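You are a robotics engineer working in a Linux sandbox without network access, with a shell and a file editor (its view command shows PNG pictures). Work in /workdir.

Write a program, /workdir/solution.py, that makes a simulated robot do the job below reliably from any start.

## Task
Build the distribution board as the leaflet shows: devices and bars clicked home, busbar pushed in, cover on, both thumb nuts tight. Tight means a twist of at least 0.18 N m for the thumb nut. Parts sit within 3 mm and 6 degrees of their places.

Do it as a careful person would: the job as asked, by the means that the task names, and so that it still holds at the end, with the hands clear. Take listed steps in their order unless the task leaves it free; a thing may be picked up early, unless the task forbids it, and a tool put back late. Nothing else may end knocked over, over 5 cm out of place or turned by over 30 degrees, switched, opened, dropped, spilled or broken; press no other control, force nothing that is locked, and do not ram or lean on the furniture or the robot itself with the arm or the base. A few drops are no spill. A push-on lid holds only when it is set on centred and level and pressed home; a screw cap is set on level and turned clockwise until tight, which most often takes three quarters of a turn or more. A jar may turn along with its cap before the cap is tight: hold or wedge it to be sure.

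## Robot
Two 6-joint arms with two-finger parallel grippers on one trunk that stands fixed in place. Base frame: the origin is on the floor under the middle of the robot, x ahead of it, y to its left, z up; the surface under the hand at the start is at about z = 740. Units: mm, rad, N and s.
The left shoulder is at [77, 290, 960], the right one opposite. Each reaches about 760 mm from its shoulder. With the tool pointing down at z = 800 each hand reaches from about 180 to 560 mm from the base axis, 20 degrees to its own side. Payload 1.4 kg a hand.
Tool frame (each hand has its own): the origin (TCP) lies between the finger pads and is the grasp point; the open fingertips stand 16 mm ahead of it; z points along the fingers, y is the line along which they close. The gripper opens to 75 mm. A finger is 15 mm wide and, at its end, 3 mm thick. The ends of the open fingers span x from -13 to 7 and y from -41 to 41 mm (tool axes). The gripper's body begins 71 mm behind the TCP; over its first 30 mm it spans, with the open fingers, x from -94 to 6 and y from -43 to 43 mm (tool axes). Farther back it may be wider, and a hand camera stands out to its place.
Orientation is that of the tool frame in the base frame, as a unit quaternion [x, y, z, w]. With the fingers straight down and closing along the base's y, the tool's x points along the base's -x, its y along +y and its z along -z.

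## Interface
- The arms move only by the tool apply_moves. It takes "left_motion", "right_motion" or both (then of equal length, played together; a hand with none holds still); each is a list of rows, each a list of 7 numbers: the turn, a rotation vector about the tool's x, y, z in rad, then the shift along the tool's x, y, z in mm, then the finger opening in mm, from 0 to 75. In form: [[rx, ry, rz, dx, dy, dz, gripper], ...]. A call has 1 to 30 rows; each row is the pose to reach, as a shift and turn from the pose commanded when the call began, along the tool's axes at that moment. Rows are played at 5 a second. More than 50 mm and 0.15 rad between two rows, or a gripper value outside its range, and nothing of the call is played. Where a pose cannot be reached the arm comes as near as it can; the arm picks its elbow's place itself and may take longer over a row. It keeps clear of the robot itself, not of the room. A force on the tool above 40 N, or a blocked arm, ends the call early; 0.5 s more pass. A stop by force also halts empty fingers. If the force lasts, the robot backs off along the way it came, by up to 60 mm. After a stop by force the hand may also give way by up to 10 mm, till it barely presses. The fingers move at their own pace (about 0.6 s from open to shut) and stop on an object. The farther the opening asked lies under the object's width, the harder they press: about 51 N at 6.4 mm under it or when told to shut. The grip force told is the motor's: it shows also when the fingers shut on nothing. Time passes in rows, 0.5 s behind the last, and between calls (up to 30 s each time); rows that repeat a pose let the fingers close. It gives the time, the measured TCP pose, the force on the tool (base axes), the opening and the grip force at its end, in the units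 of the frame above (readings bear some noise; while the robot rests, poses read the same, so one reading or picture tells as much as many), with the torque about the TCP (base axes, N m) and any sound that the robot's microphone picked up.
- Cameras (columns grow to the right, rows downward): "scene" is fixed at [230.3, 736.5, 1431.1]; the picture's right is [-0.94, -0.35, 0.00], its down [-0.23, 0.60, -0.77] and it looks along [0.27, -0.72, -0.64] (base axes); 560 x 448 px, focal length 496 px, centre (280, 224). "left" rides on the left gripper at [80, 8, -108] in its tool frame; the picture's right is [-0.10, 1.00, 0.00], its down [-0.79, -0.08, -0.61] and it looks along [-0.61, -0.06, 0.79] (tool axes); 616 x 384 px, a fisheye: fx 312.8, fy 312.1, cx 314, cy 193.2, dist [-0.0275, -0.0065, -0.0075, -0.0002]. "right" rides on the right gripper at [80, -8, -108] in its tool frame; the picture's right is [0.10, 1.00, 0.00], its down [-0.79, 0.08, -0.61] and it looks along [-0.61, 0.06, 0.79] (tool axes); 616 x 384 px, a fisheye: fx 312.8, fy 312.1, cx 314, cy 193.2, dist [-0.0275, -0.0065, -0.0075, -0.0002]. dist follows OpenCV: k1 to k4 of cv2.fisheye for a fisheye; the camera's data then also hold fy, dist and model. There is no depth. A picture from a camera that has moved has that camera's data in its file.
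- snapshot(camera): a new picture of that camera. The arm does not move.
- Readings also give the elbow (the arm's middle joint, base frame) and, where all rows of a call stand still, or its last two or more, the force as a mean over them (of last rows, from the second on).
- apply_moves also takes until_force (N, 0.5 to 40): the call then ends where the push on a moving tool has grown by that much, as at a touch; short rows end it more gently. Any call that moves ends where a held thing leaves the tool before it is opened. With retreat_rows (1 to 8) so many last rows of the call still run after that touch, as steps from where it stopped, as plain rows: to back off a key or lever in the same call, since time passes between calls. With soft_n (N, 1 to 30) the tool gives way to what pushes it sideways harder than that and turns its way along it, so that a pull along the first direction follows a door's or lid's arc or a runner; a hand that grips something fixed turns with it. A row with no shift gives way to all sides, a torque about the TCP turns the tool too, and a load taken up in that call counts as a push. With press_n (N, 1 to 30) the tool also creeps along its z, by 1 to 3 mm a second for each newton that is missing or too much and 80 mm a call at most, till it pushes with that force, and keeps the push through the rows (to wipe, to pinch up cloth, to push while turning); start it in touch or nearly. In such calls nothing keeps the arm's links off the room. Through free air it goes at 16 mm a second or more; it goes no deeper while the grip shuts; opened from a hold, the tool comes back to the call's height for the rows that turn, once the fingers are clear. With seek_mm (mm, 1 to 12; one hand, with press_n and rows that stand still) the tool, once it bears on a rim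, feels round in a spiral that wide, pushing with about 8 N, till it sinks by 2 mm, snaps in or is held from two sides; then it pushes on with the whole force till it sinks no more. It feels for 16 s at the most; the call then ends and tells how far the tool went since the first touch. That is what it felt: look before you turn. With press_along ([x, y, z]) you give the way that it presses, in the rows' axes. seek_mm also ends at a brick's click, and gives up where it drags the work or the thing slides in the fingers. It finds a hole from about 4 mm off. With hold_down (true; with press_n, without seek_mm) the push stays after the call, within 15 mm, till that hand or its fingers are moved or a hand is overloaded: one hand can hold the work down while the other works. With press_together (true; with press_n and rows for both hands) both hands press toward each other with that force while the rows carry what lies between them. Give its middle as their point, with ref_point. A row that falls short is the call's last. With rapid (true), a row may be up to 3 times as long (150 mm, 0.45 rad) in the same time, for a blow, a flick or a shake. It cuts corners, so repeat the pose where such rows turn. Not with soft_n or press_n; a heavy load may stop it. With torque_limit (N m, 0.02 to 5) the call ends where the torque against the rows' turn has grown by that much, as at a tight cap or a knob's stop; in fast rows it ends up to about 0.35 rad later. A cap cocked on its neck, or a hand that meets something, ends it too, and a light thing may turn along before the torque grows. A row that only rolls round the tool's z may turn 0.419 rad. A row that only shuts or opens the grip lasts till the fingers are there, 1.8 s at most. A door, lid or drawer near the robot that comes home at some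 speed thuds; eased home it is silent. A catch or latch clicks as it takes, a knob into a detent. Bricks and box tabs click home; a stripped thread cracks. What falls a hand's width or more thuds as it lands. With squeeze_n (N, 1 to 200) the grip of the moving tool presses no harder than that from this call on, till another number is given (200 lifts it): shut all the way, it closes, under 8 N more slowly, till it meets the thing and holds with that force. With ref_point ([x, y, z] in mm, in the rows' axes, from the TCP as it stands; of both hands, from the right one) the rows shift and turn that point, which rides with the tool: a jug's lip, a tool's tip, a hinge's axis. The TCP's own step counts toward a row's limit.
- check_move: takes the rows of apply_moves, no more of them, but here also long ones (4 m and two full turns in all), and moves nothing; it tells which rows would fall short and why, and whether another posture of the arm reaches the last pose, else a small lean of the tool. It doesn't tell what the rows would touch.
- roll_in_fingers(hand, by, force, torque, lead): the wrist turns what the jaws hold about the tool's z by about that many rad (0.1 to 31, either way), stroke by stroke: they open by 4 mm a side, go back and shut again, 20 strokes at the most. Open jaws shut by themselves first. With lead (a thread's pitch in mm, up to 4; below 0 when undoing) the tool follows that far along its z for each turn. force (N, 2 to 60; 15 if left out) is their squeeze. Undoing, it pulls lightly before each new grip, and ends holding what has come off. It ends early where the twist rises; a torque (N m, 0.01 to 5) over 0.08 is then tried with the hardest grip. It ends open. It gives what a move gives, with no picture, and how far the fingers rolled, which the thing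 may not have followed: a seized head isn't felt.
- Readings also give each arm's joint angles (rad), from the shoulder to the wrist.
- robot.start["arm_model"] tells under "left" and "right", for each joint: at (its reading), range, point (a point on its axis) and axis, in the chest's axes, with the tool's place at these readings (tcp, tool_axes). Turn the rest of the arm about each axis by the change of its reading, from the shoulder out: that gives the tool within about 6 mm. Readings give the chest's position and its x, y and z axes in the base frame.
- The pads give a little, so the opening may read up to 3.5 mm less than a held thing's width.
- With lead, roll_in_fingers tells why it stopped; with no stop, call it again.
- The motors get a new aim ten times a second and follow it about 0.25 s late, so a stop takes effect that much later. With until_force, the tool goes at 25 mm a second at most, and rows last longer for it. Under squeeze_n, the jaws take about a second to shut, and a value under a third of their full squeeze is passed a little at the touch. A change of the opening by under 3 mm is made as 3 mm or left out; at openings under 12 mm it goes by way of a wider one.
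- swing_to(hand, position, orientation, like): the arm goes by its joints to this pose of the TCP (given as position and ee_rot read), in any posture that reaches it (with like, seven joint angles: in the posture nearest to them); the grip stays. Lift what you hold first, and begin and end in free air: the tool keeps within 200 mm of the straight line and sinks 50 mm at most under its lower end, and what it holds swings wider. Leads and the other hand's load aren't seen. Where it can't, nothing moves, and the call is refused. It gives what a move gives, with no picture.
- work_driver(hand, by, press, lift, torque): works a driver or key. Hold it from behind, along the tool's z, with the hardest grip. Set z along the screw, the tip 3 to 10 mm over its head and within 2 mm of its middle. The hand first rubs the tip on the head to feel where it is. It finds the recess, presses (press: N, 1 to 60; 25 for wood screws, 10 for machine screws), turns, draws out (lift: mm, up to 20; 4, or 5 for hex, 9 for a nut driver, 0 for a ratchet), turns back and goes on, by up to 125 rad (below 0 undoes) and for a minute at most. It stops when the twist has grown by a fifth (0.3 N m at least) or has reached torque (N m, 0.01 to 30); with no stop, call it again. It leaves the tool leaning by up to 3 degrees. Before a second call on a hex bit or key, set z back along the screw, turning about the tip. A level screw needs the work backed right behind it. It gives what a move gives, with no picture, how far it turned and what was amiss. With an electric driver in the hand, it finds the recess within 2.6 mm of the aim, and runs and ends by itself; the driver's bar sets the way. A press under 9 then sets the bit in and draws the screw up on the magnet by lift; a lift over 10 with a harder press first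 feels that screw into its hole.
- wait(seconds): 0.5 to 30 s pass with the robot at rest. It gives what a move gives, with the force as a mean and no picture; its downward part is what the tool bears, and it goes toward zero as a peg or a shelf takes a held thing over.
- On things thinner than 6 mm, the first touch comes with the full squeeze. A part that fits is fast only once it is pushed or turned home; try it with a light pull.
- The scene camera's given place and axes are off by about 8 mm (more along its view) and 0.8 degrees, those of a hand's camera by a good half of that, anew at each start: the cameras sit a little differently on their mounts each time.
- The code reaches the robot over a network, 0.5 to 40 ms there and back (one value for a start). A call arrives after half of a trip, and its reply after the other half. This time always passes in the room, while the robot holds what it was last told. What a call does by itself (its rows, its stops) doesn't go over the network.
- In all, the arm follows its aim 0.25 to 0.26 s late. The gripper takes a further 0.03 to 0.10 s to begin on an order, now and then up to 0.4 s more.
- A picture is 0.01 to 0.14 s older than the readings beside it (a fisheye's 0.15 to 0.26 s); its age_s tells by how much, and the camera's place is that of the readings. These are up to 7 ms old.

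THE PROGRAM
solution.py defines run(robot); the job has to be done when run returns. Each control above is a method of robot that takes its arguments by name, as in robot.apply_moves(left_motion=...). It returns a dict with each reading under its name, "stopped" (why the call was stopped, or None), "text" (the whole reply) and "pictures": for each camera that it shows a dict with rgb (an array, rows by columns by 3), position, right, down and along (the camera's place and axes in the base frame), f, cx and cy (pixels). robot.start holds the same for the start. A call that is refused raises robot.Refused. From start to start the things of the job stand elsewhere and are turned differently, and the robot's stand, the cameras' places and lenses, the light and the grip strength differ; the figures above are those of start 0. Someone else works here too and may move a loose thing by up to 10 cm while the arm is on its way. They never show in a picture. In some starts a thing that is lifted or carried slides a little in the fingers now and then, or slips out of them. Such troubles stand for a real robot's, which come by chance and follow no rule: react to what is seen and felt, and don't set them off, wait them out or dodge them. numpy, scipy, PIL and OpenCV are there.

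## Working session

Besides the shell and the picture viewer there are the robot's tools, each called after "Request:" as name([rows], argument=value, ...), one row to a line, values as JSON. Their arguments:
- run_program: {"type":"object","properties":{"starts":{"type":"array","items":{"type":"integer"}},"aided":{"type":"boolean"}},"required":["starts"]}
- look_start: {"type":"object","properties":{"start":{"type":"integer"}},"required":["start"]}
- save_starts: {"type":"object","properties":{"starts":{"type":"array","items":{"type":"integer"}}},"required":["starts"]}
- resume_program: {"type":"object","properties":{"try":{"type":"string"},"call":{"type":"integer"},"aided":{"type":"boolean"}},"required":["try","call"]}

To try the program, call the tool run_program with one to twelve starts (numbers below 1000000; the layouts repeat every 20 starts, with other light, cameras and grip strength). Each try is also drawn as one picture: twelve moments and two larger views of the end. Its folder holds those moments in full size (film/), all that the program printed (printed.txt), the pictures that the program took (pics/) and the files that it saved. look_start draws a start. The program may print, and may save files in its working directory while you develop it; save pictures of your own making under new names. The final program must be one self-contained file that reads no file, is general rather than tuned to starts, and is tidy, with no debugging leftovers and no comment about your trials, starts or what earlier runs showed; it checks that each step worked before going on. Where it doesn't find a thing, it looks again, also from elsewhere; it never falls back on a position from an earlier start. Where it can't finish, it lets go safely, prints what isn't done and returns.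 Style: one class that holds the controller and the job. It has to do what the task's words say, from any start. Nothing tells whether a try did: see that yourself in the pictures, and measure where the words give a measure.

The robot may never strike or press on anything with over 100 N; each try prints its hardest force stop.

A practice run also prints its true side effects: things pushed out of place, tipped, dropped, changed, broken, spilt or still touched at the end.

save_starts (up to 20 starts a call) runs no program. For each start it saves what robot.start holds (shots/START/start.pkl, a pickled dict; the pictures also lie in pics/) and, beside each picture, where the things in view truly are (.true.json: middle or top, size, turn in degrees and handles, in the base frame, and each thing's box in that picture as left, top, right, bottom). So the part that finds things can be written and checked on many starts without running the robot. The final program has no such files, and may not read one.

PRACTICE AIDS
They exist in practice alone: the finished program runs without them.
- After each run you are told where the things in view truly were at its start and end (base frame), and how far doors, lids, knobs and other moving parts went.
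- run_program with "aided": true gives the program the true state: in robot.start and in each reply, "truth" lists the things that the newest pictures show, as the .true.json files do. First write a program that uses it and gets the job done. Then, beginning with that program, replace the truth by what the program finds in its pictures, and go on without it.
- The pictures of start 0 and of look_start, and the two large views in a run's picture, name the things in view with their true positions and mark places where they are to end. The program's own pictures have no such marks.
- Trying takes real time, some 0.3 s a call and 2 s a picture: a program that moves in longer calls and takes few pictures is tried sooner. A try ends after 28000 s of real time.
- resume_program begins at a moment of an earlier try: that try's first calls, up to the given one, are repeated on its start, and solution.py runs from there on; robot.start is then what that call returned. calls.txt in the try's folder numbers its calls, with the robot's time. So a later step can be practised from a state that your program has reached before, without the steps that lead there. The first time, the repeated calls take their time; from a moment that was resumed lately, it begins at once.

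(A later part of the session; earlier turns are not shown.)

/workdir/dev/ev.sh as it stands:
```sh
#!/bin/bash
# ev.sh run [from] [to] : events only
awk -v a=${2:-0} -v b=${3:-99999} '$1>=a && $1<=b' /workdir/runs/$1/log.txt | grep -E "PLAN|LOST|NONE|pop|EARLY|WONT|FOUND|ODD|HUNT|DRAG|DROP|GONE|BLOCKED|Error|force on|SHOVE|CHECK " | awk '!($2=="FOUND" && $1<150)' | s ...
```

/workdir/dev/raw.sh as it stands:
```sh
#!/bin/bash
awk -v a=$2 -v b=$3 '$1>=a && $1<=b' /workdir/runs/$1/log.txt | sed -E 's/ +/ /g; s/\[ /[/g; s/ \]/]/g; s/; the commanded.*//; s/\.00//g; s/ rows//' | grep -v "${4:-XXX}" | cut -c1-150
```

Request:
run_program(starts=[312,313,314,315,316,317,318,319,320,321,322,323])

```text
start 312: the program crashed; ended at 5001 s after 4396 calls; force stops 12, the hardest at 45 N; side effects: db nut1 is still touched; picture: runs/040_start312/film.png
truly, at the start (base frame, mm): comb busbar middle [638.0, -38.0, 747.0], turned -99.0 degrees; board cover middle [619.0, -477.0, 751.0], turned -13.0 degrees; main switch middle [670.0, 149.0, 758.0], turned -36.0 degrees; earth leakage breaker middle [548.0, 127.0, 777.0], turned -85.0 degrees; circuit breaker middle [441.0, 268.0, 777.0], turned -82.0 degrees; circuit breaker middle [495.0, 73.0, 777.0], turned -96.0 degrees; circuit breaker middle [451.0, 127.0, 777.0], turned -97.0 degrees; circuit breaker middle [347.0, 188.0, 777.0], turned -92.0 degrees; circuit breaker middle [439.0, 186.0, 777.0], turned -60.0 degrees; circuit breaker middle [630.0, 63.0, 777.0], turned -76.0 degrees; arrester socket middle [366.0, -186.0, 749.0], turned 108.0 degrees; end stop middle [634.0, -284.0, 745.0], turned 118.0 degrees; arrester cartridge middle [363.0, -98.0, 747.0], turned 3.0 degrees; neutral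 bar middle [626.0, -196.0, 747.0], turned 59.0 degrees; earth bar middle [302.0, -46.0, 747.0], turned -173.0 degrees; thumb nut middle [568.0, -334.0, 746.0], turned 52.0 degrees
truly, at the end (base frame, mm): comb busbar middle [448.0, -143.0, 776.0], turned -90.0 degrees; board cover middle [496.0, -129.0, 809.0], turned -90.0 degrees; main switch middle [495.0, -44.0, 788.0], turned -90.0 degrees; earth leakage breaker middle [495.0, -80.0, 788.0], turned -90.0 degrees; circuit breaker middle [495.0, -107.0, 788.0], turned -90.0 degrees; circuit breaker middle [495.0, -125.0, 788.0], turned -90.0 degrees; circuit breaker middle [495.0, -143.0, 788.0], turned -90.0 degrees; circuit breaker middle [495.0, -161.0, 788.0], turned -90.0 degrees; circuit breaker middle [495.0, -179.0, 788.0], turned -90.0 degrees; circuit breaker middle [495.0, -197.0, 788.0], turned -90.0 degrees; arrester socket middle [495.0, -215.0, 782.0], turned -90.0 degrees; end stop middle [495.0, -229.0, 768.0], turned -90.0 degrees; arrester cartridge middle [495.0, -216.0, 814.0], turned -91.0 degrees; thumb nut middle [491.0, 1.0, 825.0], turned 67.0 degrees; thumb nut middle [495.0, 2.0, 811.0], turned 180.0 degrees; leaflet middle [798.0, -152.0, 873.0], turned -94.0 degrees
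Traceback (most recent call last):
  File "solution.py", line 2420, in run
    BoardBuilder(robot).work()
    ~~~~~~~~~~~~~~~~~~~~~~~~^^
  File "solution.py", line 2404, in work
    self.build()
    ~~~~~~~~~~^^
  File "solution.py", line 2395, in build
    elif not self.advance(part := self.next_part()):
             ~~~~~~~~~~~~^^^^^^^^^^^^^^^^^^^^^^^^^^
  File "solution.py", line 2358, in advance
    self.install(move.arm, move.seat)
    ~~~~~~~~~~~~^^^^^^^^^^^^^^^^^^^^^
  File "solution.py", line 2243, in install
    if self.screw_on(arm, board @ seat) if part.sort is NUT else self.push_in(arm, board, seat):
       ~~~~~~~~~~~~~^^^^^^^^^^^^^^^^^^^
  File "solution.py", line 2324, in screw_on
    if self.find_stud(arm, seat):
       ~~~~~~~~~~~~~~^^^^^^^^^^^
  File "solution.py", line 2273, in find_stud
    touch(centre, top)
    ~~~~~^^^^^^^^^^^^^
  File "solution.py", line 2263, in touch
    self.settle(arm, seat @ shift(*spot, height + 6), 0.9, tries=5)
    ~~~~~~~~~~~^^^^^^^^^^^^^^^^^^^^^^^^^^^^^^^^^^^^^^^^^^^^^^^^^^^^
  File "solution.py", line 1437, in settle
    miss = np.linalg.norm(self.servo(arm, pose) * (1, 1, 0.6))
                          ~~~~~~~~~~^^^^^^^^^^^
  File "solution.py", line 1428, in servo
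    if not self.glide(arm, pose):
           ~~~~~~~~~~^^^^^^^^^^^
  File "solution.py", line 1424, in glide
    return self.aim_at(arm, self.posture(arm, pose) + arm.trim, step)
           ~~~~~~~~~~~^^^^^^^^^^^^^^^^^^^^^^^^^^^^^^^^^^^^^^^^^^^^^^^
  File "solution.py", line 1420, in aim_at
    return self.play(arm, self.rows_along(arm, np.linspace(angles_of(arm.chain, arm.aim), angles, 9), step))
           ~~~~~~~~~^^^^^^^^^^^^^^^^^^^^^^^^^^^^^^^^^^^^^^^^^^^^^^^^^^^^^^^^^^^^^^^^^^^^^^^^^^^^^^^^^^^^^^^^
  File "solution.py", line 1401, in play
    self.log_move(arm, rows, None)  # dev
    ~~~~~~~~~~~~~^^^^^^^^^^^^^^^^^
  File "solution.py", line 2436, in _log_move
    if self.reading['clock']>LIMIT: raise RuntimeError('time limit')
                                    ^^^^^^^^^^^^^^^^^^^^^^^^^^^^^^^^
RuntimeError: time limit

start 313: the program ran to its end; ended at 1565 s after 1142 calls; force stops 0; side effects: none; picture: runs/040_start313/film.png
truly, at the start (base frame, mm): comb busbar middle [616.0, 151.0, 747.0], turned 108.0 degrees; board cover middle [638.0, -362.0, 751.0], turned 159.0 degrees; main switch middle [298.0, -68.0, 758.0], turned -31.0 degrees; earth leakage breaker middle [481.0, 505.0, 758.0], turned 81.0 degrees; circuit breaker middle [612.0, 381.0, 777.0], turned -90.0 degrees; circuit breaker middle [522.0, 244.0, 777.0], turned -87.0 degrees; circuit breaker middle [318.0, 151.0, 777.0], turned -114.0 degrees; circuit breaker middle [499.0, 412.0, 777.0], turned -105.0 degrees; circuit breaker middle [408.0, 259.0, 777.0], turned -55.0 degrees; circuit breaker middle [440.0, 331.0, 777.0], turned -111.0 degrees; arrester socket middle [338.0, 48.0, 749.0], turned -34.0 degrees; end stop middle [611.0, -184.0, 745.0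], turned -112.0 degrees; arrester cartridge middle [293.0, -243.0, 747.0], turned -177.0 degrees; neutral bar middle [490.0, -223.0, 747.0], turned -3.0 degrees; earth bar middle [601.0, 308.0, 747.0], turned 180.0 degrees; thumb nut middle [267.0, -157.0, 746.0], turned -124.0 degrees
truly, at the end (base frame, mm): comb busbar middle [448.0, 6.0, 776.0], turned -90.0 degrees; board cover middle [495.0, 21.0, 809.0], turned -90.0 degrees; main switch middle [495.0, 106.0, 788.0], turned -90.0 degrees; earth leakage breaker middle [495.0, 70.0, 788.0], turned -90.0 degrees; circuit breaker middle [495.0, 43.0, 788.0], turned -90.0 degrees; circuit breaker middle [495.0, 25.0, 788.0], turned -90.0 degrees; circuit breaker middle [495.0, 7.0, 788.0], turned -90.0 degrees; circuit breaker middle [495.0, -11.0, 788.0], turned -90.0 degrees; circuit breaker middle [495.0, -29.0, 788.0], turned -90.0 degrees; circuit breaker middle [495.0, -47.0, 788.0], turned -90.0 degrees; arrester socket middle [495.0, -65.0, 782.0], turned -90.0 degrees; end stop middle [495.0, -79.0, 768.0], turned -90.0 degrees; arrester cartridge middle [495.0, -65.0, 813.0], turned -91.0 degrees; thumb nut middle [495.0, 152.0, 807.0], turned -120.0 degrees; thumb nut middle [495.0, -112.0, 807.0], turned -174.0 degrees; folded orange t-shirt middle [-33.0, 739.0, 769.0], turned 1.0 degrees

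start 314: the program ran to its end; ended at 1788 s after 1344 calls; force stops 0; side effects: none; picture: runs/040_start314/film.png
truly, at the start (base frame, mm): comb busbar middle [668.0, 24.0, 747.0], turned 93.0 degrees; board cover middle [456.0, -391.0, 751.0], turned 6.0 degrees; main switch middle [649.0, 227.0, 758.0], turned 17.0 degrees; earth leakage breaker middle [465.0, 508.0, 758.0], turned 62.0 degrees; circuit breaker middle [660.0, 337.0, 777.0], turned -89.0 degrees; circuit breaker middle [512.0, 229.0, 777.0], turned -68.0 degrees; circuit breaker middle [330.0, 249.0, 777.0], turned -106.0 degrees; circuit breaker middle [552.0, 401.0, 777.0], turned -124.0 degrees; circuit breaker middle [464.0, 308.0, 777.0], turned -86.0 degrees; circuit breaker middle [542.0, 347.0, 777.0], turned -89.0 degrees; arrester socket middle [304.0, -7.0, 749.0], turned -88.0 degrees; end stop middle [387.0, -84.0, 745.0], turned -177.0 degrees; arrester cartridge middle [460.0, -254.0, 747.0], turned 131.0 degrees; neutral bar middle [317.0, -156.0, 747.0], turned 29.0 degrees; earth bar middle [385.0, 76.0, 747.0], turned 85.0 degrees; thumb nut middle [276.0, -96.0, 746.0], turned -130.0 degrees
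truly, at the end (base frame, mm): comb busbar middle [448.0, 7.0, 776.0], turned -90.0 degrees; board cover middle [494.0, 19.0, 809.0], turned -90.0 degrees; main switch middle [495.0, 106.0, 788.0], turned -90.0 degrees; earth leakage breaker middle [495.0, 70.0, 788.0], turned -90.0 degrees; circuit breaker middle [495.0, 43.0, 788.0], turned -90.0 degrees; circuit breaker middle [495.0, 25.0, 788.0], turned -90.0 degrees; circuit breaker middle [495.0, -47.0, 788.0], turned -90.0 degrees; circuit breaker middle [495.0, -11.0, 788.0], turned -90.0 degrees; circuit breaker middle [495.0, -29.0, 788.0], turned -90.0 degrees; circuit breaker middle [495.0, 7.0, 788.0], turned -90.0 degrees; arrester socket middle [495.0, -65.0, 782.0], turned -90.0 degrees; end stop middle [495.0, -79.0, 768.0], turned -90.0 degrees; arrester cartridge middle [495.0, -66.0, 814.0], turned -90.0 degrees; thumb nut middle [495.0, 152.0, 807.0], turned 168.0 degrees; thumb nut middle [495.0, -112.0, 807.0], turned -55.0 degrees

start 315: the program ran to its end; ended at 1870 s after 1398 calls; force stops 0; side effects: none; picture: runs/040_start315/film.png
truly, at the start (base frame, mm): comb busbar middle [619.0, 12.0, 747.0], turned 91.0 degrees; board cover middle [539.0, -370.0, 751.0], turned -152.0 degrees; main switch middle [345.0, 327.0, 758.0], turned -80.0 degrees; earth leakage breaker middle [330.0, 115.0, 758.0], turned -87.0 degrees; circuit breaker middle [593.0, 419.0, 777.0], turned -73.0 degrees; circuit breaker middle [560.0, 242.0, 777.0], turned -89.0 degrees; circuit breaker middle [366.0, 226.0, 777.0], turned -112.0 degrees; circuit breaker middle [391.0, 409.0, 777.0], turned -71.0 degrees; circuit breaker middle [510.0, 280.0, 777.0], turned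 -88.0 degrees; circuit breaker middle [455.0, 341.0, 777.0], turned -109.0 degrees; arrester socket middle [289.0, -74.0, 749.0], turned -80.0 degrees; end stop middle [456.0, -186.0, 745.0], turned 38.0 degrees; arrester cartridge middle [665.0, -19.0, 747.0], turned 174.0 degrees; neutral bar middle [360.0, 19.0, 747.0], turned -101.0 degrees; earth bar middle [483.0, 427.0, 747.0], turned -129.0 degrees; thumb nut middle [708.0, -181.0, 746.0], turned 163.0 degrees
truly, at the end (base frame, mm): comb busbar middle [448.0, 7.0, 776.0], turned 90.0 degrees; board cover middle [495.0, 19.0, 809.0], turned -90.0 degrees; main switch middle [495.0, 106.0, 788.0], turned -90.0 degrees; earth leakage breaker middle [495.0, 70.0, 788.0], turned -90.0 degrees; circuit breaker middle [495.0, 43.0, 788.0], turned -90.0 degrees; circuit breaker middle [495.0, 25.0, 788.0], turned -90.0 degrees; circuit breaker middle [495.0, 7.0, 788.0], turned -90.0 degrees; circuit breaker middle [495.0, -11.0, 788.0], turned -90.0 degrees; circuit breaker middle [495.0, -29.0, 788.0], turned -90.0 degrees; circuit breaker middle [495.0, -47.0, 788.0], turned -90.0 degrees; arrester socket middle [495.0, -65.0, 782.0], turned -90.0 degrees; end stop middle [495.0, -79.0, 768.0], turned -90.0 degrees; arrester cartridge middle [495.0, -65.0, 813.0], turned -90.0 degrees; thumb nut middle [495.0, -112.0, 807.0], turned -165.0 degrees; thumb nut middle [495.0, 152.0, 807.0], turned 159.0 degrees

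start 316: the program ran to its end; ended at 1871 s after 1344 calls; force stops 0; side effects: none; picture: runs/040_start316/film.png
truly, at the start (base frame, mm): comb busbar middle [639.0, -3.0, 747.0], turned 95.0 degrees; board cover middle [676.0, -373.0, 751.0], turned 179.0 degrees; main switch middle [482.0, 407.0, 758.0], turned 59.0 degrees; earth leakage breaker middle [739.0, 217.0, 758.0], turned -2.0 degrees; circuit breaker middle [652.0, 316.0, 777.0], turned -70.0 degrees; circuit breaker middle [608.0, 182.0, 777.0], turned -109.0 degrees; circuit breaker middle [540.0, 231.0, 777.0], turned -93.0 degrees; circuit breaker middle [391.0, 233.0, 777.0], turned -97.0 degrees; circuit breaker middle [388.0, 301.0, 777.0], turned -73.0 degrees; circuit breaker middle [508.0, 291.0, 777.0], turned -80.0 degrees; arrester socket middle [596.0, -229.0, 749.0], turned -5.0 degrees; end stop middle [219.0, -119.0, 745.0], turned 112.0 degrees; arrester cartridge middle [369.0, -55.0, 747.0], turned -174.0 degrees; neutral bar middle [349.0, -322.0, 747.0], turned 140.0 degrees; earth bar middle [377.0, 9.0, 747.0], turned 98.0 degrees; thumb nut middle [486.0, -352.0, 746.0], turned 120.0 degrees
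truly, at the end (base frame, mm): comb busbar middle [448.0, -43.0, 776.0], turned -90.0 degrees; board cover middle [495.0, -31.0, 809.0], turned -90.0 degrees; main switch middle [495.0, 56.0, 788.0], turned -90.0 degrees; earth leakage breaker middle [495.0, 20.0, 788.0], turned -90.0 degrees; circuit breaker middle [495.0, -7.0, 788.0], turned -90.0 degrees; circuit breaker middle [495.0, -61.0, 788.0], turned -90.0 degrees; circuit breaker middle [495.0, -43.0, 788.0], turned -90.0 degrees; circuit breaker middle [495.0, -25.0, 788.0], turned -90.0 degrees; circuit breaker middle [495.0, -79.0, 788.0], turned -90.0 degrees; circuit breaker middle [495.0, -97.0, 788.0], turned -90.0 degrees; arrester socket middle [495.0, -115.0, 782.0], turned -90.0 degrees; end stop middle [495.0, -129.0, 768.0], turned -90.0 degrees; arrester cartridge middle [495.0, -115.0, 814.0], turned -90.0 degrees; thumb nut middle [495.0, -162.0, 807.0], turned 113.0 degrees; thumb nut middle [495.0, 102.0, 807.0], turned 172.0 degrees

start 317: the program ran to its end; ended at 1601 s after 1201 calls; force stops 0; side effects: none; picture: runs/040_start317/film.png
truly, at the start (base frame, mm): comb busbar middle [647.0, -51.0, 747.0], turned 88.0 degrees; board cover middle [630.0, -413.0, 751.0], turned -174.0 degrees; main switch middle [338.0, 235.0, 758.0], turned 60.0 degrees; earth leakage breaker middle [328.0, 106.0, 758.0], turned -50.0 degrees; circuit breaker middle [543.0, 230.0, 777.0], turned -111.0 degrees; circuit breaker middle [469.0, 162.0, 777.0], turned -92.0 degrees; circuit breaker middle [447.0, 230.0, 777.0], turned -90.0 degrees; circuit breaker middle [438.0, 328.0, 777.0], turned -78.0 degrees; circuit breaker middle [447.0, 280.0, 777.0],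 turned -90.0 degrees; circuit breaker middle [575.0, 296.0, 777.0], turned -106.0 degrees; arrester socket middle [318.0, -155.0, 749.0], turned -67.0 degrees; end stop middle [494.0, -248.0, 745.0], turned 147.0 degrees; arrester cartridge middle [429.0, -305.0, 747.0], turned 82.0 degrees; neutral bar middle [578.0, -241.0, 747.0], turned 17.0 degrees; earth bar middle [602.0, 154.0, 747.0], turned -45.0 degrees; thumb nut middle [332.0, -25.0, 746.0], turned 106.0 degrees
truly, at the end (base frame, mm): comb busbar middle [448.0, -41.0, 776.0], turned -90.0 degrees; board cover middle [495.0, -29.0, 809.0], turned -91.0 degrees; main switch middle [495.0, 56.0, 788.0], turned -90.0 degrees; earth leakage breaker middle [495.0, 20.0, 788.0], turned -90.0 degrees; circuit breaker middle [495.0, -7.0, 788.0], turned -90.0 degrees; circuit breaker middle [495.0, -25.0, 788.0], turned -90.0 degrees; circuit breaker middle [495.0, -43.0, 788.0], turned -90.0 degrees; circuit breaker middle [495.0, -61.0, 788.0], turned -90.0 degrees; circuit breaker middle [495.0, -79.0, 788.0], turned -90.0 degrees; circuit breaker middle [495.0, -97.0, 788.0], turned -90.0 degrees; arrester socket middle [495.0, -115.0, 782.0], turned -90.0 degrees; end stop middle [495.0, -129.0, 768.0], turned -90.0 degrees; arrester cartridge middle [495.0, -115.0, 813.0], turned -90.0 degrees; thumb nut middle [495.0, 102.0, 807.0], turned 147.0 degrees; thumb nut middle [495.0, -162.0, 807.0], turned -162.0 degrees

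start 318: the program ran to its end; ended at 1756 s after 1299 calls; force stops 0; side effects: none; picture: runs/040_start318/film.png
truly, at the start (base frame, mm): comb busbar middle [584.0, -251.0, 747.0], turned 44.0 degrees; board cover middle [439.0, -427.0, 751.0], turned 12.0 degrees; main switch middle [335.0, 62.0, 758.0], turned 133.0 degrees; earth leakage breaker middle [295.0, 236.0, 758.0], turned 53.0 degrees; circuit breaker middle [580.0, 268.0, 777.0], turned -91.0 degrees; circuit breaker middle [541.0, 131.0, 777.0], turned -123.0 degrees; circuit breaker middle [446.0, 121.0, 777.0], turned -119.0 degrees; circuit breaker middle [448.0, 322.0, 777.0], turned -101.0 degrees; circuit breaker middle [417.0, 240.0, 777.0], turned -117.0 degrees; circuit breaker middle [601.0, 184.0, 777.0], turned -90.0 degrees; arrester socket middle [312.0, -69.0, 749.0], turned -119.0 degrees; end stop middle [262.0, -176.0, 745.0], turned -144.0 degrees; arrester cartridge middle [380.0, -270.0, 747.0], turned -173.0 degrees; neutral bar middle [693.0, -245.0, 747.0], turned -179.0 degrees; earth bar middle [677.0, 320.0, 747.0], turned -31.0 degrees; thumb nut middle [354.0, -180.0, 746.0], turned -87.0 degrees
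truly, at the end (base frame, mm): comb busbar middle [448.0, -93.0, 776.0], turned -90.0 degrees; board cover middle [496.0, -81.0, 809.0], turned -90.0 degrees; main switch middle [495.0, 6.0, 788.0], turned -90.0 degrees; earth leakage breaker middle [495.0, -30.0, 788.0], turned -90.0 degrees; circuit breaker middle [495.0, -57.0, 788.0], turned -90.0 degrees; circuit breaker middle [495.0, -111.0, 788.0], turned -90.0 degrees; circuit breaker middle [495.0, -93.0, 788.0], turned -90.0 degrees; circuit breaker middle [495.0, -75.0, 788.0], turned -90.0 degrees; circuit breaker middle [495.0, -129.0, 788.0], turned -90.0 degrees; circuit breaker middle [495.0, -147.0, 788.0], turned -90.0 degrees; arrester socket middle [495.0, -165.0, 782.0], turned -90.0 degrees; arrester cartridge middle [495.0, -166.0, 813.0], turned -91.0 degrees; thumb nut middle [495.0, 52.0, 807.0], turned -113.0 degrees; thumb nut middle [495.0, -212.0, 807.0], turned -161.0 degrees; folded orange t-shirt middle [-33.0, 639.0, 769.0], turned 1.0 degrees

start 319: the program ran to its end; ended at 1959 s after 1489 calls; force stops 0; side effects: none; picture: runs/040_start319/film.png
truly, at the start (base frame, mm): comb busbar middle [357.0, -91.0, 747.0], turned 136.0 degrees; board cover middle [443.0, -417.0, 751.0], turned -2.0 degrees; main switch middle [320.0, 33.0, 758.0], turned 164.0 degrees; earth leakage breaker middle [641.0, 60.0, 777.0], turned 1.0 degrees; circuit breaker middle [554.0, 227.0, 777.0], turned -112.0 degrees; circuit breaker middle [545.0, 158.0, 777.0], turned -102.0 degrees; circuit breaker middle [444.0, 154.0, 777.0], turned -100.0 degrees; circuit breaker middle [461.0, 359.0, 777.0], turned -126.0 degrees; circuit breaker middle [332.0,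 287.0, 777.0], turned -116.0 degrees; circuit breaker middle [557.0, 325.0, 777.0], turned -110.0 degrees; arrester socket middle [379.0, -184.0, 749.0], turned -141.0 degrees; end stop middle [271.0, -212.0, 745.0], turned 71.0 degrees; arrester cartridge middle [635.0, -23.0, 747.0], turned 24.0 degrees; neutral bar middle [620.0, -193.0, 747.0], turned 52.0 degrees; earth bar middle [645.0, 344.0, 747.0], turned 99.0 degrees; thumb nut middle [443.0, -270.0, 746.0], turned 32.0 degrees
truly, at the end (base frame, mm): comb busbar middle [448.0, -43.0, 776.0], turned 90.0 degrees; board cover middle [495.0, -31.0, 809.0], turned -90.0 degrees; main switch middle [495.0, 56.0, 788.0], turned -90.0 degrees; earth leakage breaker middle [495.0, 20.0, 788.0], turned -90.0 degrees; circuit breaker middle [495.0, -7.0, 788.0], turned -90.0 degrees; circuit breaker middle [495.0, -25.0, 788.0], turned -90.0 degrees; circuit breaker middle [495.0, -43.0, 788.0], turned -90.0 degrees; circuit breaker middle [495.0, -61.0, 788.0], turned -90.0 degrees; circuit breaker middle [495.0, -79.0, 788.0], turned -90.0 degrees; circuit breaker middle [495.0, -97.0, 788.0], turned -90.0 degrees; arrester socket middle [495.0, -115.0, 782.0], turned -90.0 degrees; end stop middle [495.0, -129.0, 768.0], turned -90.0 degrees; arrester cartridge middle [495.0, -115.0, 813.0], turned -90.0 degrees; neutral bar middle [559.0, 25.0, 759.0], turned 90.0 degrees; thumb nut middle [495.0, 102.0, 807.0], turned -139.0 degrees; thumb nut middle [495.0, -162.0, 807.0], turned -114.0 degrees

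start 320: the program ran to its end; ended at 1717 s after 1302 calls; force stops 0; side effects: none; picture: runs/040_start320/film.png
truly, at the start (base frame, mm): comb busbar middle [634.0, -9.0, 747.0], turned -99.0 degrees; board cover middle [593.0, -426.0, 751.0], turned 4.0 degrees; main switch middle [457.0, 382.0, 758.0], turned 11.0 degrees; earth leakage breaker middle [328.0, -39.0, 758.0], turned 179.0 degrees; circuit breaker middle [635.0, 300.0, 777.0], turned -114.0 degrees; circuit breaker middle [533.0, 124.0, 777.0], turned -89.0 degrees; circuit breaker middle [350.0, 192.0, 777.0], turned -97.0 degrees; circuit breaker middle [389.0, 286.0, 777.0], turned -90.0 degrees; circuit breaker middle [349.0, 122.0, 777.0], turned -84.0 degrees; circuit breaker middle [495.0, 176.0, 777.0], turned -61.0 degrees; arrester socket middle [341.0, -409.0, 749.0], turned 178.0 degrees; end stop middle [242.0, -192.0, 745.0], turned -166.0 degrees; arrester cartridge middle [332.0, -146.0, 747.0], turned -19.0 degrees; neutral bar middle [546.0, -283.0, 747.0], turned -140.0 degrees; earth bar middle [624.0, 142.0, 747.0], turned 73.0 degrees; thumb nut middle [386.0, -252.0, 746.0], turned -71.0 degrees
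truly, at the end (base frame, mm): comb busbar middle [448.0, -92.0, 776.0], turned -90.0 degrees; board cover middle [494.0, -79.0, 809.0], turned -90.0 degrees; main switch middle [495.0, 6.0, 788.0], turned -90.0 degrees; earth leakage breaker middle [495.0, -30.0, 788.0], turned -90.0 degrees; circuit breaker middle [495.0, -57.0, 788.0], turned -90.0 degrees; circuit breaker middle [495.0, -75.0, 788.0], turned -90.0 degrees; circuit breaker middle [495.0, -147.0, 788.0], turned -90.0 degrees; circuit breaker middle [495.0, -111.0, 788.0], turned -90.0 degrees; circuit breaker middle [495.0, -129.0, 788.0], turned -90.0 degrees; circuit breaker middle [495.0, -93.0, 788.0], turned -90.0 degrees; arrester socket middle [495.0, -165.0, 782.0], turned -90.0 degrees; arrester cartridge middle [495.0, -165.0, 813.0], turned -90.0 degrees; thumb nut middle [495.0, 52.0, 807.0], turned -96.0 degrees; thumb nut middle [495.0, -212.0, 807.0], turned 142.0 degrees

start 321: the program ran to its end; ended at 1908 s after 1477 calls; force stops 0; side effects: none; picture: runs/040_start321/film.png
truly, at the start (base frame, mm): comb busbar middle [292.0, -39.0, 747.0], turned 146.0 degrees; board cover middle [523.0, -412.0, 751.0], turned -160.0 degrees; main switch middle [685.0, 322.0, 758.0], turned -112.0 degrees; earth leakage breaker middle [591.0, 214.0, 777.0], turned -97.0 degrees; circuit breaker middle [552.0, 361.0, 777.0], turned -67.0 degrees; circuit breaker middle [639.0, 74.0, 777.0], turned -110.0 degrees; circuit breaker middle [477.0, 216.0, 777.0], turned -115.0 degrees; circuit breaker middle [340.0, 339.0, 777.0], turned -77.0 degrees; circuit breaker middle [448.0, 305.0, 777.0], turned -68.0 degrees; circuit breaker middle [552.0, 282.0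, 777.0], turned -91.0 degrees; arrester socket middle [331.0, 94.0, 749.0], turned 105.0 degrees; end stop middle [590.0, -231.0, 745.0], turned -13.0 degrees; arrester cartridge middle [259.0, -182.0, 747.0], turned 148.0 degrees; neutral bar middle [613.0, -71.0, 747.0], turned -101.0 degrees; earth bar middle [399.0, 212.0, 747.0], turned -84.0 degrees; thumb nut middle [331.0, -239.0, 746.0], turned -105.0 degrees
truly, at the end (base frame, mm): comb busbar middle [448.0, -44.0, 776.0], turned -90.0 degrees; board cover middle [495.0, -31.0, 809.0], turned -90.0 degrees; main switch middle [495.0, 56.0, 788.0], turned -90.0 degrees; earth leakage breaker middle [495.0, 20.0, 788.0], turned -90.0 degrees; circuit breaker middle [495.0, -7.0, 788.0], turned -90.0 degrees; circuit breaker middle [495.0, -61.0, 788.0], turned -90.0 degrees; circuit breaker middle [495.0, -97.0, 788.0], turned -90.0 degrees; circuit breaker middle [495.0, -25.0, 788.0], turned -90.0 degrees; circuit breaker middle [495.0, -79.0, 788.0], turned -90.0 degrees; circuit breaker middle [495.0, -43.0, 788.0], turned -90.0 degrees; arrester socket middle [495.0, -115.0, 782.0], turned -90.0 degrees; end stop middle [495.0, -129.0, 768.0], turned -90.0 degrees; arrester cartridge middle [495.0, -115.0, 813.0], turned -91.0 degrees; thumb nut middle [495.0, 102.0, 807.0], turned -165.0 degrees; thumb nut middle [495.0, -162.0, 807.0], turned 157.0 degrees; folded orange t-shirt middle [-33.0, 689.0, 769.0], turned 1.0 degrees

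start 322: the program ran to its end; ended at 1900 s after 1466 calls; force stops 0; side effects: none; picture: runs/040_start322/film.png
truly, at the start (base frame, mm): comb busbar middle [640.0, -85.0, 747.0], turned -75.0 degrees; board cover middle [512.0, -382.0, 751.0], turned -176.0 degrees; main switch middle [432.0, 163.0, 758.0], turned 87.0 degrees; earth leakage breaker middle [655.0, 171.0, 758.0], turned -87.0 degrees; circuit breaker middle [454.0, 374.0, 777.0], turned -75.0 degrees; circuit breaker middle [561.0, 171.0, 777.0], turned -100.0 degrees; circuit breaker middle [476.0, 236.0, 777.0], turned -91.0 degrees; circuit breaker middle [408.0, 320.0, 777.0], turned -89.0 degrees; circuit breaker middle [448.0, 277.0, 777.0], turned -82.0 degrees; circuit breaker middle [542.0, 289.0, 777.0], turned -120.0 degrees; arrester socket middle [303.0, -28.0, 749.0], turned 45.0 degrees; end stop middle [390.0, -43.0, 745.0], turned 179.0 degrees; arrester cartridge middle [523.0, -269.0, 747.0], turned 41.0 degrees; neutral bar middle [705.0, -264.0, 747.0], turned -26.0 degrees; earth bar middle [226.0, 147.0, 747.0], turned -132.0 degrees; thumb nut middle [625.0, -195.0, 746.0], turned 43.0 degrees
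truly, at the end (base frame, mm): comb busbar middle [448.0, -43.0, 776.0], turned -90.0 degrees; board cover middle [495.0, -31.0, 809.0], turned -90.0 degrees; main switch middle [495.0, 56.0, 788.0], turned -90.0 degrees; earth leakage breaker middle [495.0, 20.0, 788.0], turned -90.0 degrees; circuit breaker middle [495.0, -7.0, 788.0], turned -90.0 degrees; circuit breaker middle [495.0, -25.0, 788.0], turned -90.0 degrees; circuit breaker middle [495.0, -97.0, 788.0], turned -90.0 degrees; circuit breaker middle [495.0, -61.0, 788.0], turned -90.0 degrees; circuit breaker middle [495.0, -79.0, 788.0], turned -90.0 degrees; circuit breaker middle [495.0, -43.0, 788.0], turned -90.0 degrees; arrester socket middle [495.0, -115.0, 782.0], turned -90.0 degrees; arrester cartridge middle [495.0, -115.0, 813.0], turned -90.0 degrees; thumb nut middle [495.0, -162.0, 807.0], turned -114.0 degrees; thumb nut middle [495.0, 102.0, 807.0], turned 153.0 degrees

start 323: the program ran to its end; ended at 1719 s after 1280 calls; force stops 0; side effects: none; picture: runs/040_start323/film.png
truly, at the start (base frame, mm): comb busbar middle [643.0, -132.0, 747.0], turned -90.0 degrees; board cover middle [622.0, -460.0, 751.0], turned 173.0 degrees; main switch middle [341.0, 158.0, 758.0], turned -116.0 degrees; earth leakage breaker middle [460.0, 121.0, 758.0], turned 157.0 degrees; circuit breaker middle [553.0, 290.0, 777.0], turned -70.0 degrees; circuit breaker middle [638.0, 31.0, 777.0], turned -95.0 degrees; circuit breaker middle [487.0, 188.0, 777.0], turned -85.0 degrees; circuit breaker middle [420.0, 325.0, 777.0], turned -81.0 degrees; circuit breaker middle [408.0, 251.0, 777.0], turned -117.0 degrees; circuit breaker middle [596.0, 200.0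, 777.0], turned -94.0 degrees; arrester socket middle [310.0, -96.0, 749.0], turned 161.0 degrees; end stop middle [598.0, -286.0, 745.0], turned -133.0 degrees; arrester cartridge middle [339.0, -305.0, 747.0], turned 86.0 degrees; neutral bar middle [488.0, -293.0, 747.0], turned -174.0 degrees; earth bar middle [643.0, 133.0, 747.0], turned 147.0 degrees; thumb nut middle [359.0, -226.0, 746.0], turned -79.0 degrees
truly, at the end (base frame, mm): comb busbar middle [448.0, -91.0, 776.0], turned -90.0 degrees; board cover middle [496.0, -81.0, 809.0], turned -90.0 degrees; main switch middle [495.0, 6.0, 788.0], turned -90.0 degrees; earth leakage breaker middle [495.0, -30.0, 788.0], turned -90.0 degrees; circuit breaker middle [495.0, -57.0, 788.0], turned -90.0 degrees; circuit breaker middle [495.0, -111.0, 788.0], turned -90.0 degrees; circuit breaker middle [495.0, -93.0, 788.0], turned -90.0 degrees; circuit breaker middle [495.0, -75.0, 788.0], turned -90.0 degrees; circuit breaker middle [495.0, -129.0, 788.0], turned -90.0 degrees; circuit breaker middle [495.0, -147.0, 788.0], turned -90.0 degrees; arrester socket middle [495.0, -165.0, 782.0], turned -90.0 degrees; end stop middle [495.0, -179.0, 768.0], turned -90.0 degrees; arrester cartridge middle [495.0, -165.0, 813.0], turned -90.0 degrees; thumb nut middle [495.0, 52.0, 807.0], turned -101.0 degrees; thumb nut middle [495.0, -212.0, 807.0], turned 150.0 degrees
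```

```bash
cd /workdir; bash dev/ev.sh 040_start312 1300 | head -40; for r in 315 319; do bash dev/ev.sh 040_start$r | grep -i busbar; done; grep -E "NUT (top|ends)" runs/040_start312/log.txt | head -20
```

```text
1415.6 LOST thumb nut 0 25.3
1447.4 HUNT [495.5 24.8 823] True
1447.4 FOUND thumb nut [499.2 19.9 811] [0 0 1] 0.6 0.6
1447.4 EARLY thumb nut
1447.4 PLAN thumb nut L 23.3 w 25.3 lean 19.9 20 at [499 20 811] [440 140 740]
1478.6 #1185 l 6 err [47.4 -110.1 50.5] F [-3.1 1.3 -1.5] stopped in row 5 (L hand): the force on the tool pas
1481.8 LOST thumb nut 0 25.3
1504 HUNT [507.1 95.7 836.1] True
1504 FOUND thumb nut [498.2 21 810.3] [0 -0 1] 0.6 0.5
1504 EARLY thumb nut
1504 PLAN thumb nut L 23.3 w 25.3 lean 20.4 20 at [498 21 810] [440 140 740]
1531.1 #1221 l 8 err [49 -115.9 52.5] F [-0.9 -0.9 -1.2] stopped in row 7 (L hand): the force on the tool pass
1534.3 LOST thumb nut 0 25.3
1555.4 HUNT [522.1 143.4 776.6] True
1555.4 FOUND thumb nut [496.7 20.8 811.4] [-0 -0 1] 0.6 0.4
1555.4 EARLY thumb nut
1555.4 PLAN thumb nut L 23.3 w 25.3 lean 20 20 at [497 21 811] [440 140 740]
1581.9 #1255 l 6 err [45.4 -112.3 54.5] F [-2.4 1 0] stopped in row 5 (L hand): the force on the tool passed i
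1584 LOST thumb nut 0 25.3
1604.4 HUNT [517.6 97.4 841.4] True
1604.4 FOUND thumb nut [497.8 20.7 810.6] [0 -0 1] 0.6 0.5
1604.4 EARLY thumb nut
1604.4 PLAN thumb nut L 23.3 w 25.3 lean 20.5 20 at [498 21 811] [280 -80 740]
1629.9 LOST thumb nut 0 25.3
1651.2 HUNT [327.4 -76.2 887] False
1706.7 HUNT [327.4 -76.2 887] True
1706.7 FOUND thumb nut [497 21.7 810.4] [-0 0 1] 0.6 0.5
1706.7 EARLY thumb nut
1706.7 PLAN thumb nut L 23.3 w 25.3 lean 18.9 20 at [497 22 810] [280 -80 740]
1737 #1359 l 10 err [217.9 92.9 50.1] F [0.4 1.9 1.1] stopped in row 6 (L hand): the force on the tool passed 
1739.6 LOST thumb nut 0 25.3
1759.3 HUNT [519 126.8 840.2] True
1759.3 FOUND thumb nut [497.1 21.1 811] [-0 -0 1] 0.6 0.4
1759.3 EARLY thumb nut
1759.3 PLAN thumb nut L 23.3 w 25.3 lean 20.4 20 at [497 21 811] [440 380 740]
1788.1 #1393 l 12 err [68.3 -342.5 65.9] F [-0.2 -2.3 0.1] stopped in row 6 (L hand): the force on the tool pa
1788.1 LOST thumb nut 0 25.3
1811.3 HUNT [525 44.4 829.8] True
1811.3 FOUND thumb nut [498.1 20 810.6] [0 0 1] 0.6 0.6
1811.3 EARLY thumb nut
186.2 FOUND busbar [615 9 747] [0 0 1] 0.6 0.8
194.7 EARLY busbar
194.7 PLAN busbar L 17.1 w 16 lean 45 45 at [615 9 747] [357.4 503 740]
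1206.2 PLAN busbar L 4.5 w 16 lean 25 25 at [360 502 747] seat
1223.4 LOST busbar 0 16
1245 FOUND busbar [361.8 498.2 747] [0 0 1] 0.6 0.9
1245 PLAN busbar L 5.3 w 16 lean 15 15 at [362 498 747] seat
157.2 FOUND busbar [365.6 -92.1 747] [0 0 1] 0.6 0.9
1247.3 PLAN busbar L 5.1 w 16 lean 15 15 at [366 -92 747] seat
1270.3 LOST busbar 0 16
1294.1 FOUND busbar [387.8 -48.7 747] [0 0 1] 0.6 0.9
1294.1 PLAN busbar R 10.9 w 16 lean 20 20 at [388 -49 747] [298.6 -3.7 740]
1322 PLAN busbar L 3 w 16 lean 45 45 at [298 -2 747] seat
1324.6 NUT top 11.94 [-0.05  1.17]
1330.2 NUT ends 70 -65
2223.8 NUT top 17.61 [-7.01  3.61]
2325.3 NUT top 17.43 [-6.86  3.4 ]
2420.3 NUT top 17.18 [-6.43  3.46]
2521.4 NUT top 17.86 [-7.43  3.59]
2675.8 NUT top 6.72 [-3.02  6.29]
2722.7 NUT top 6.69 [-2.97  6.21]
2768.7 NUT top 7.21 [-2.58  5.51]
2813.4 NUT top 8.45 [-2.    4.22]
2885.8 NUT top 17.83 [-0.76 -4.92]
2970.5 NUT top 17.89 [-0.63 -5.11]
3072.3 NUT top 19.71 [-0.67 -6.67]
3160.8 NUT top 17.80 [-0.55 -5.  ]
3304.3 NUT top 19.58 [-5.97  4.06]
3370.7 NUT top 26.54 [-10.02   6.67]
3389.2 NUT top 29.92 [-13.07   7.89]
3407.6 NUT top 18.41 [-4.35  2.69]
3500.0 NUT top 16.48 [-2.83  2.03]
3590.7 NUT top 17.08 [-3.52  2.39]
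```

View /workdir/runs/040_start312/film.png

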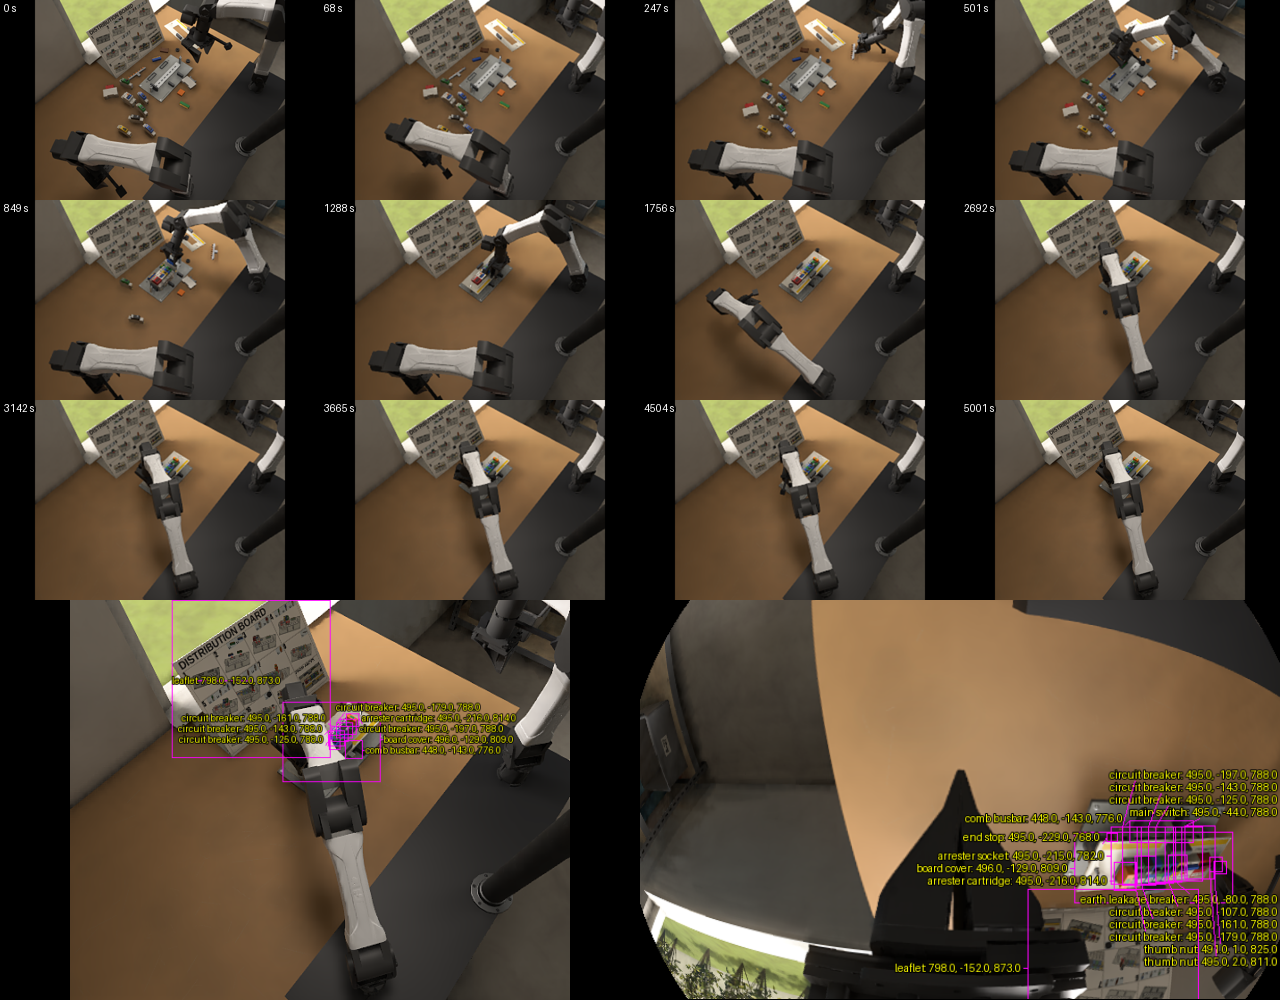

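```bash
cd /workdir && bash dev/raw.sh 040_start312 1326 1334 | cut -c1-110 | head -12; echo ...;  bash dev/raw.sh 040_start312 1335 1417 "#" | cut -c1-90 | awk 'NR%3==0' | tail -22; bash dev/raw.sh 040_start312 1409 1417; bash dev/ev.sh 040_start312 1250 1330
```

```text
1326.3 #1109 r 1 [496.4 -6.6 831.7] err [0.2 0.3 3.8] F [-0.9 -0.9 0.3] w 23.40 g 58.90 
1326.3 servo [0.39 -1.14 1.69] [0.5 0.17 0.12]
1327.0 #1110 r 1 [495.5 -5.6 830.4] err [-0.5 0.5 3.5] F [-1.1 -0.9 -0.4] w 23.40 g 58.50 
1327.0 servo [-0.57 -0.23 0.2] [0.24 -0.22 0.07]
1327.9 #1111 r 1 [495. -4.5 826.9] err [-1.5 1.4 4.1] F [-1.1 -1.6 -0.6] w 23.40 g 58.80 
1327.9 servo [-1.26 0.89 0.61] [-0.14 0.11 0.16]
1328.7 #1112 r 1 [495.1 -6.7 818.5] err [5. 4.7 11.2] F [-0.3 -0.9 3.] w 23.40 g 59.10 
1328.7 chord 0 [0.64 -1.82 -6.11] 1
1329.4 #1113 r 1 [494.9 -7.1 818.3] err [13.4 10.9 23.6] F [1. 1.5 5.5] w 23.10 g 59 
1330.2 #1114 r 1 [495.9 -7.3 818.9] err [3.5 3.4 9.5] F [0.4 1.3 2.6] w 23.10 g 59 
1330.2 NUT ends 70 -65
1332.1 #1115 r 7 [493.4 -3.6 823.3] err [8.3 6.3 13.3] F [2.4 1.6 1.5] w 23.10 g 59.40 
...
1345.5 NUT step 200 -65 [5.1 3.11 5.35 0.86] -0.02 22.8 
1358.0 NUT step 335 -65 [3.92 1.15 2.11 0.76] -0.06 22.8 
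1370.6 NUT step 470 -65 [10.68 -1.81 -13.45 -0.24] 0.07 23.1 
1383.2 NUT step 605 -65 [5.35 2.27 2.78 0.31] 0.04 22.8 
1396.0 NUT step 740 -65 [3.16 1.93 -0.94 0.29] -0.03 22.8 
1408.7 NUT step 875 -65 [6.45 -0.24 -9.53 0.26] 0.02 23.1 
1414.2 #1147 r 24 [495. -4.3 817.4] err [-3. 0.7 2.4] F [1.3 0.7 2.3] w 35.10 g 0.10 
1415.6 #1148 r 3 [495.9 -0. 830.] err [-2.1 5. 15.] F [-0.4 -0.2 3.] w 0 g 44.40 
1415.6 LOST thumb nut 0.0 25.30
1416.4 #1149 r 1 [495.6 1.4 831.1] err [-0.7 2.1 3.2] F [3.1 1. -0.4] w 0 g 44.80 
1256.7 PLAN cover R 1.1 w 11 lean 0 0 at [399 -421 751] seat
1290.1 PLAN thumb nut R 20.4 w 25.3 lean 30 30 at [480 -289 746] seat
```

```bash
cd /workdir && bash dev/raw.sh 040_start312 1330 1416 | cut -c1-105 | grep -E "NUT|r 3 |r 24 " | sed -E 's/ err \[[^]]*\]//' | sed -n '1,16p;28,60p'; cat dev/nuts.py; python dev/nuts.py 040
```

```text
1330.2 NUT ends 70 -65
1332.1 NUT step 52 -52 [-1.99 -0.87 -0.14 0.89] 0 23.1 
1333.1 NUT step 65 -65 [5.13 -3.21 -8.64 0.76] -0.02 23.1 
1338.5 #1117 r 24 [494.5 -3.7 818.1] F [3.4 1.2 -0.4] w 35.10 g 0 
1339.8 #1118 r 3 [500. 0.7 827.7] F [1.9 1.1 3.8] w 22.80 g 58.60 
1341.9 NUT step 117 18 [-0.37 5.99 11.65 0.91] 0.04 22.8 
1343.9 NUT step 169 -34 [-1.18 4.76 11.97 0.68] 0.04 22.8 
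1345.5 NUT step 200 -65 [5.1 3.11 5.35 0.86] -0.02 22.8 
1351.0 #1122 r 24 [496.6 -4. 818.] F [2.4 1.6 -1.3] w 34.80 g 0.10 
1352.4 #1123 r 3 [500.5 -1.6 822.8] F [-0.1 -0.4 1.5] w 22.80 g 59.40 
1354.5 NUT step 252 18 [0.71 3.3 7.72 0.75] 0.03 22.8 
1356.5 NUT step 304 -34 [-0.92 2.76 7.33 0.94] 0.04 22.8 
1358.0 NUT step 335 -65 [3.92 1.15 2.11 0.76] -0.06 22.8 
1363.6 #1127 r 24 [496.9 -3.6 814.9] F [3.4 2. 0.3] w 34.80 g 0.20 
1364.9 #1128 r 3 [500.4 -2.4 815.2] F [2.9 1.8 1.1] w 23.10 g 58.90 
1367.1 NUT step 387 18 [0.48 2.41 -0.18 0.65] 0.03 23.1 
1396.0 NUT step 740 -65 [3.16 1.93 -0.94 0.29] -0.03 22.8 
1401.6 #1142 r 24 [496.3 -3.8 813.4] F [2.5 1. -0.1] w 34.80 g 0 
1402.9 #1143 r 3 [500.3 -2.1 815.5] F [4.4 1.8 1.8] w 23.10 g 58.80 
1405.1 NUT step 792 18 [0.81 2.74 -0.54 0.79] 0.02 23.1 
1407.0 NUT step 844 -34 [-1.05 2.44 -0.71 0.79] 0.03 23.1 
1408.7 NUT step 875 -65 [6.45 -0.24 -9.53 0.26] 0.02 23.1 
1414.2 #1147 r 24 [495. -4.3 817.4] F [1.3 0.7 2.3] w 35.10 g 0.10 
1415.6 #1148 r 3 [495.9 -0. 830.] F [-0.4 -0.2 3.] w 0 g 44.40 
import glob,re,sys
for f in sorted(g for a in sys.argv[1:] for g in glob.glob('/workdir/runs/%s*/log.txt'%a)):
    cur=None; out=[]
    for l in open(f):
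        w=l.split()
        if w[1:3]==['NUT','ends']: cur=[]; out.append((w[3],w[4],cur))
        if w[1:3]==['NUT','step']:
            r=l.split(']')[1].split(); cur.append((float(w[3]),float(r[0]),float(r[1])))
    print(f.split('/')[3],' | '.join('%s..%s end %d tq %.2f early max %.2f min %.2f w %.1f-%.1f'%(a,b,c[-1][0],c[-1][1],max([t for n,t,_ in c if n<2000]),min([t for n,t,_ in c]),min(x[2] for x in c),max(x[2] for x in c)) for a,b,c in out if c))
040_start312 70..-65 end 875 tq 0.02 early max 0.07 min -0.06 w 22.8-23.1
040_start313 125..-100 end 2233 tq 0.54 early max 0.06 min -0.04 w 22.9-24.8 | 105..-120 end 2212 tq 0.60 early max 0.14 min -0.03 w 22.9-23.1
040_start314 80..-100 end 2266 tq 0.86 early max 0.10 min -0.03 w 23.1-23.7 | 65..-115 end 2227 tq 0.69 early max 0.08 min -0.03 w 23.0-24.5
040_start315 85..-95 end 2225 tq 0.59 early max 0.16 min -0.03 w 23.2-24.1 | 105..-120 end 2203 tq 0.52 early max 0.12 min -0.01 w 22.9-23.3
040_start316 75..-105 end 2212 tq 0.56 early max 0.10 min -0.02 w 23.0-23.4 | 55..-125 end 2194 tq 0.57 early max 0.08 min -0.05 w 23.0-24.2
040_start317 85..-140 end 2223 tq 0.63 early max 0.13 min -0.05 w 22.9-24.4 | 60..-120 end 2199 tq 0.64 early max 0.09 min -0.04 w 23.2-24.1
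040_start318 70..-110 end 2226 tq 0.53 early max 0.11 min -0.03 w 23.2-24.6 | 80..-100 end 2266 tq 0.60 early max 0.08 min -0.03 w 22.9-24.0
040_start319 90..-135 end 2192 tq 0.52 early max 0.13 min -0.02 w 22.9-23.8 | 95..-85 end 2211 tq 0.61 early max 0.08 min -0.03 w 22.9-23.4
040_start320 70..-110 end 2211 tq 0.71 early max 0.11 min -0.01 w 23.0-23.2 | 60..-120 end 2389 tq 0.58 early max 0.17 min -0.01 w 23.0-24.8
040_start321 90..-135 end 2266 tq 0.58 early max 0.14 min -0.02 w 23.1-24.8 | 55..-125 end 2194 tq 0.52 early max 0.09 min -0.03 w 22.8-23.5
040_start322 80..-100 end 2232 tq 0.65 early max 0.08 min -0.05 w 23.1-24.7 | 65..-115 end 2378 tq 0.59 early max 0.13 min -0.03 w 22.9-24.7
040_start323 80..-100 end 2214 tq 0.64 early max 0.19 min -0.01 w 23.0-23.2 | 125..-100 end 2218 tq 0.54 early max 0.11 min -0.06 w 23.0-24.0
```

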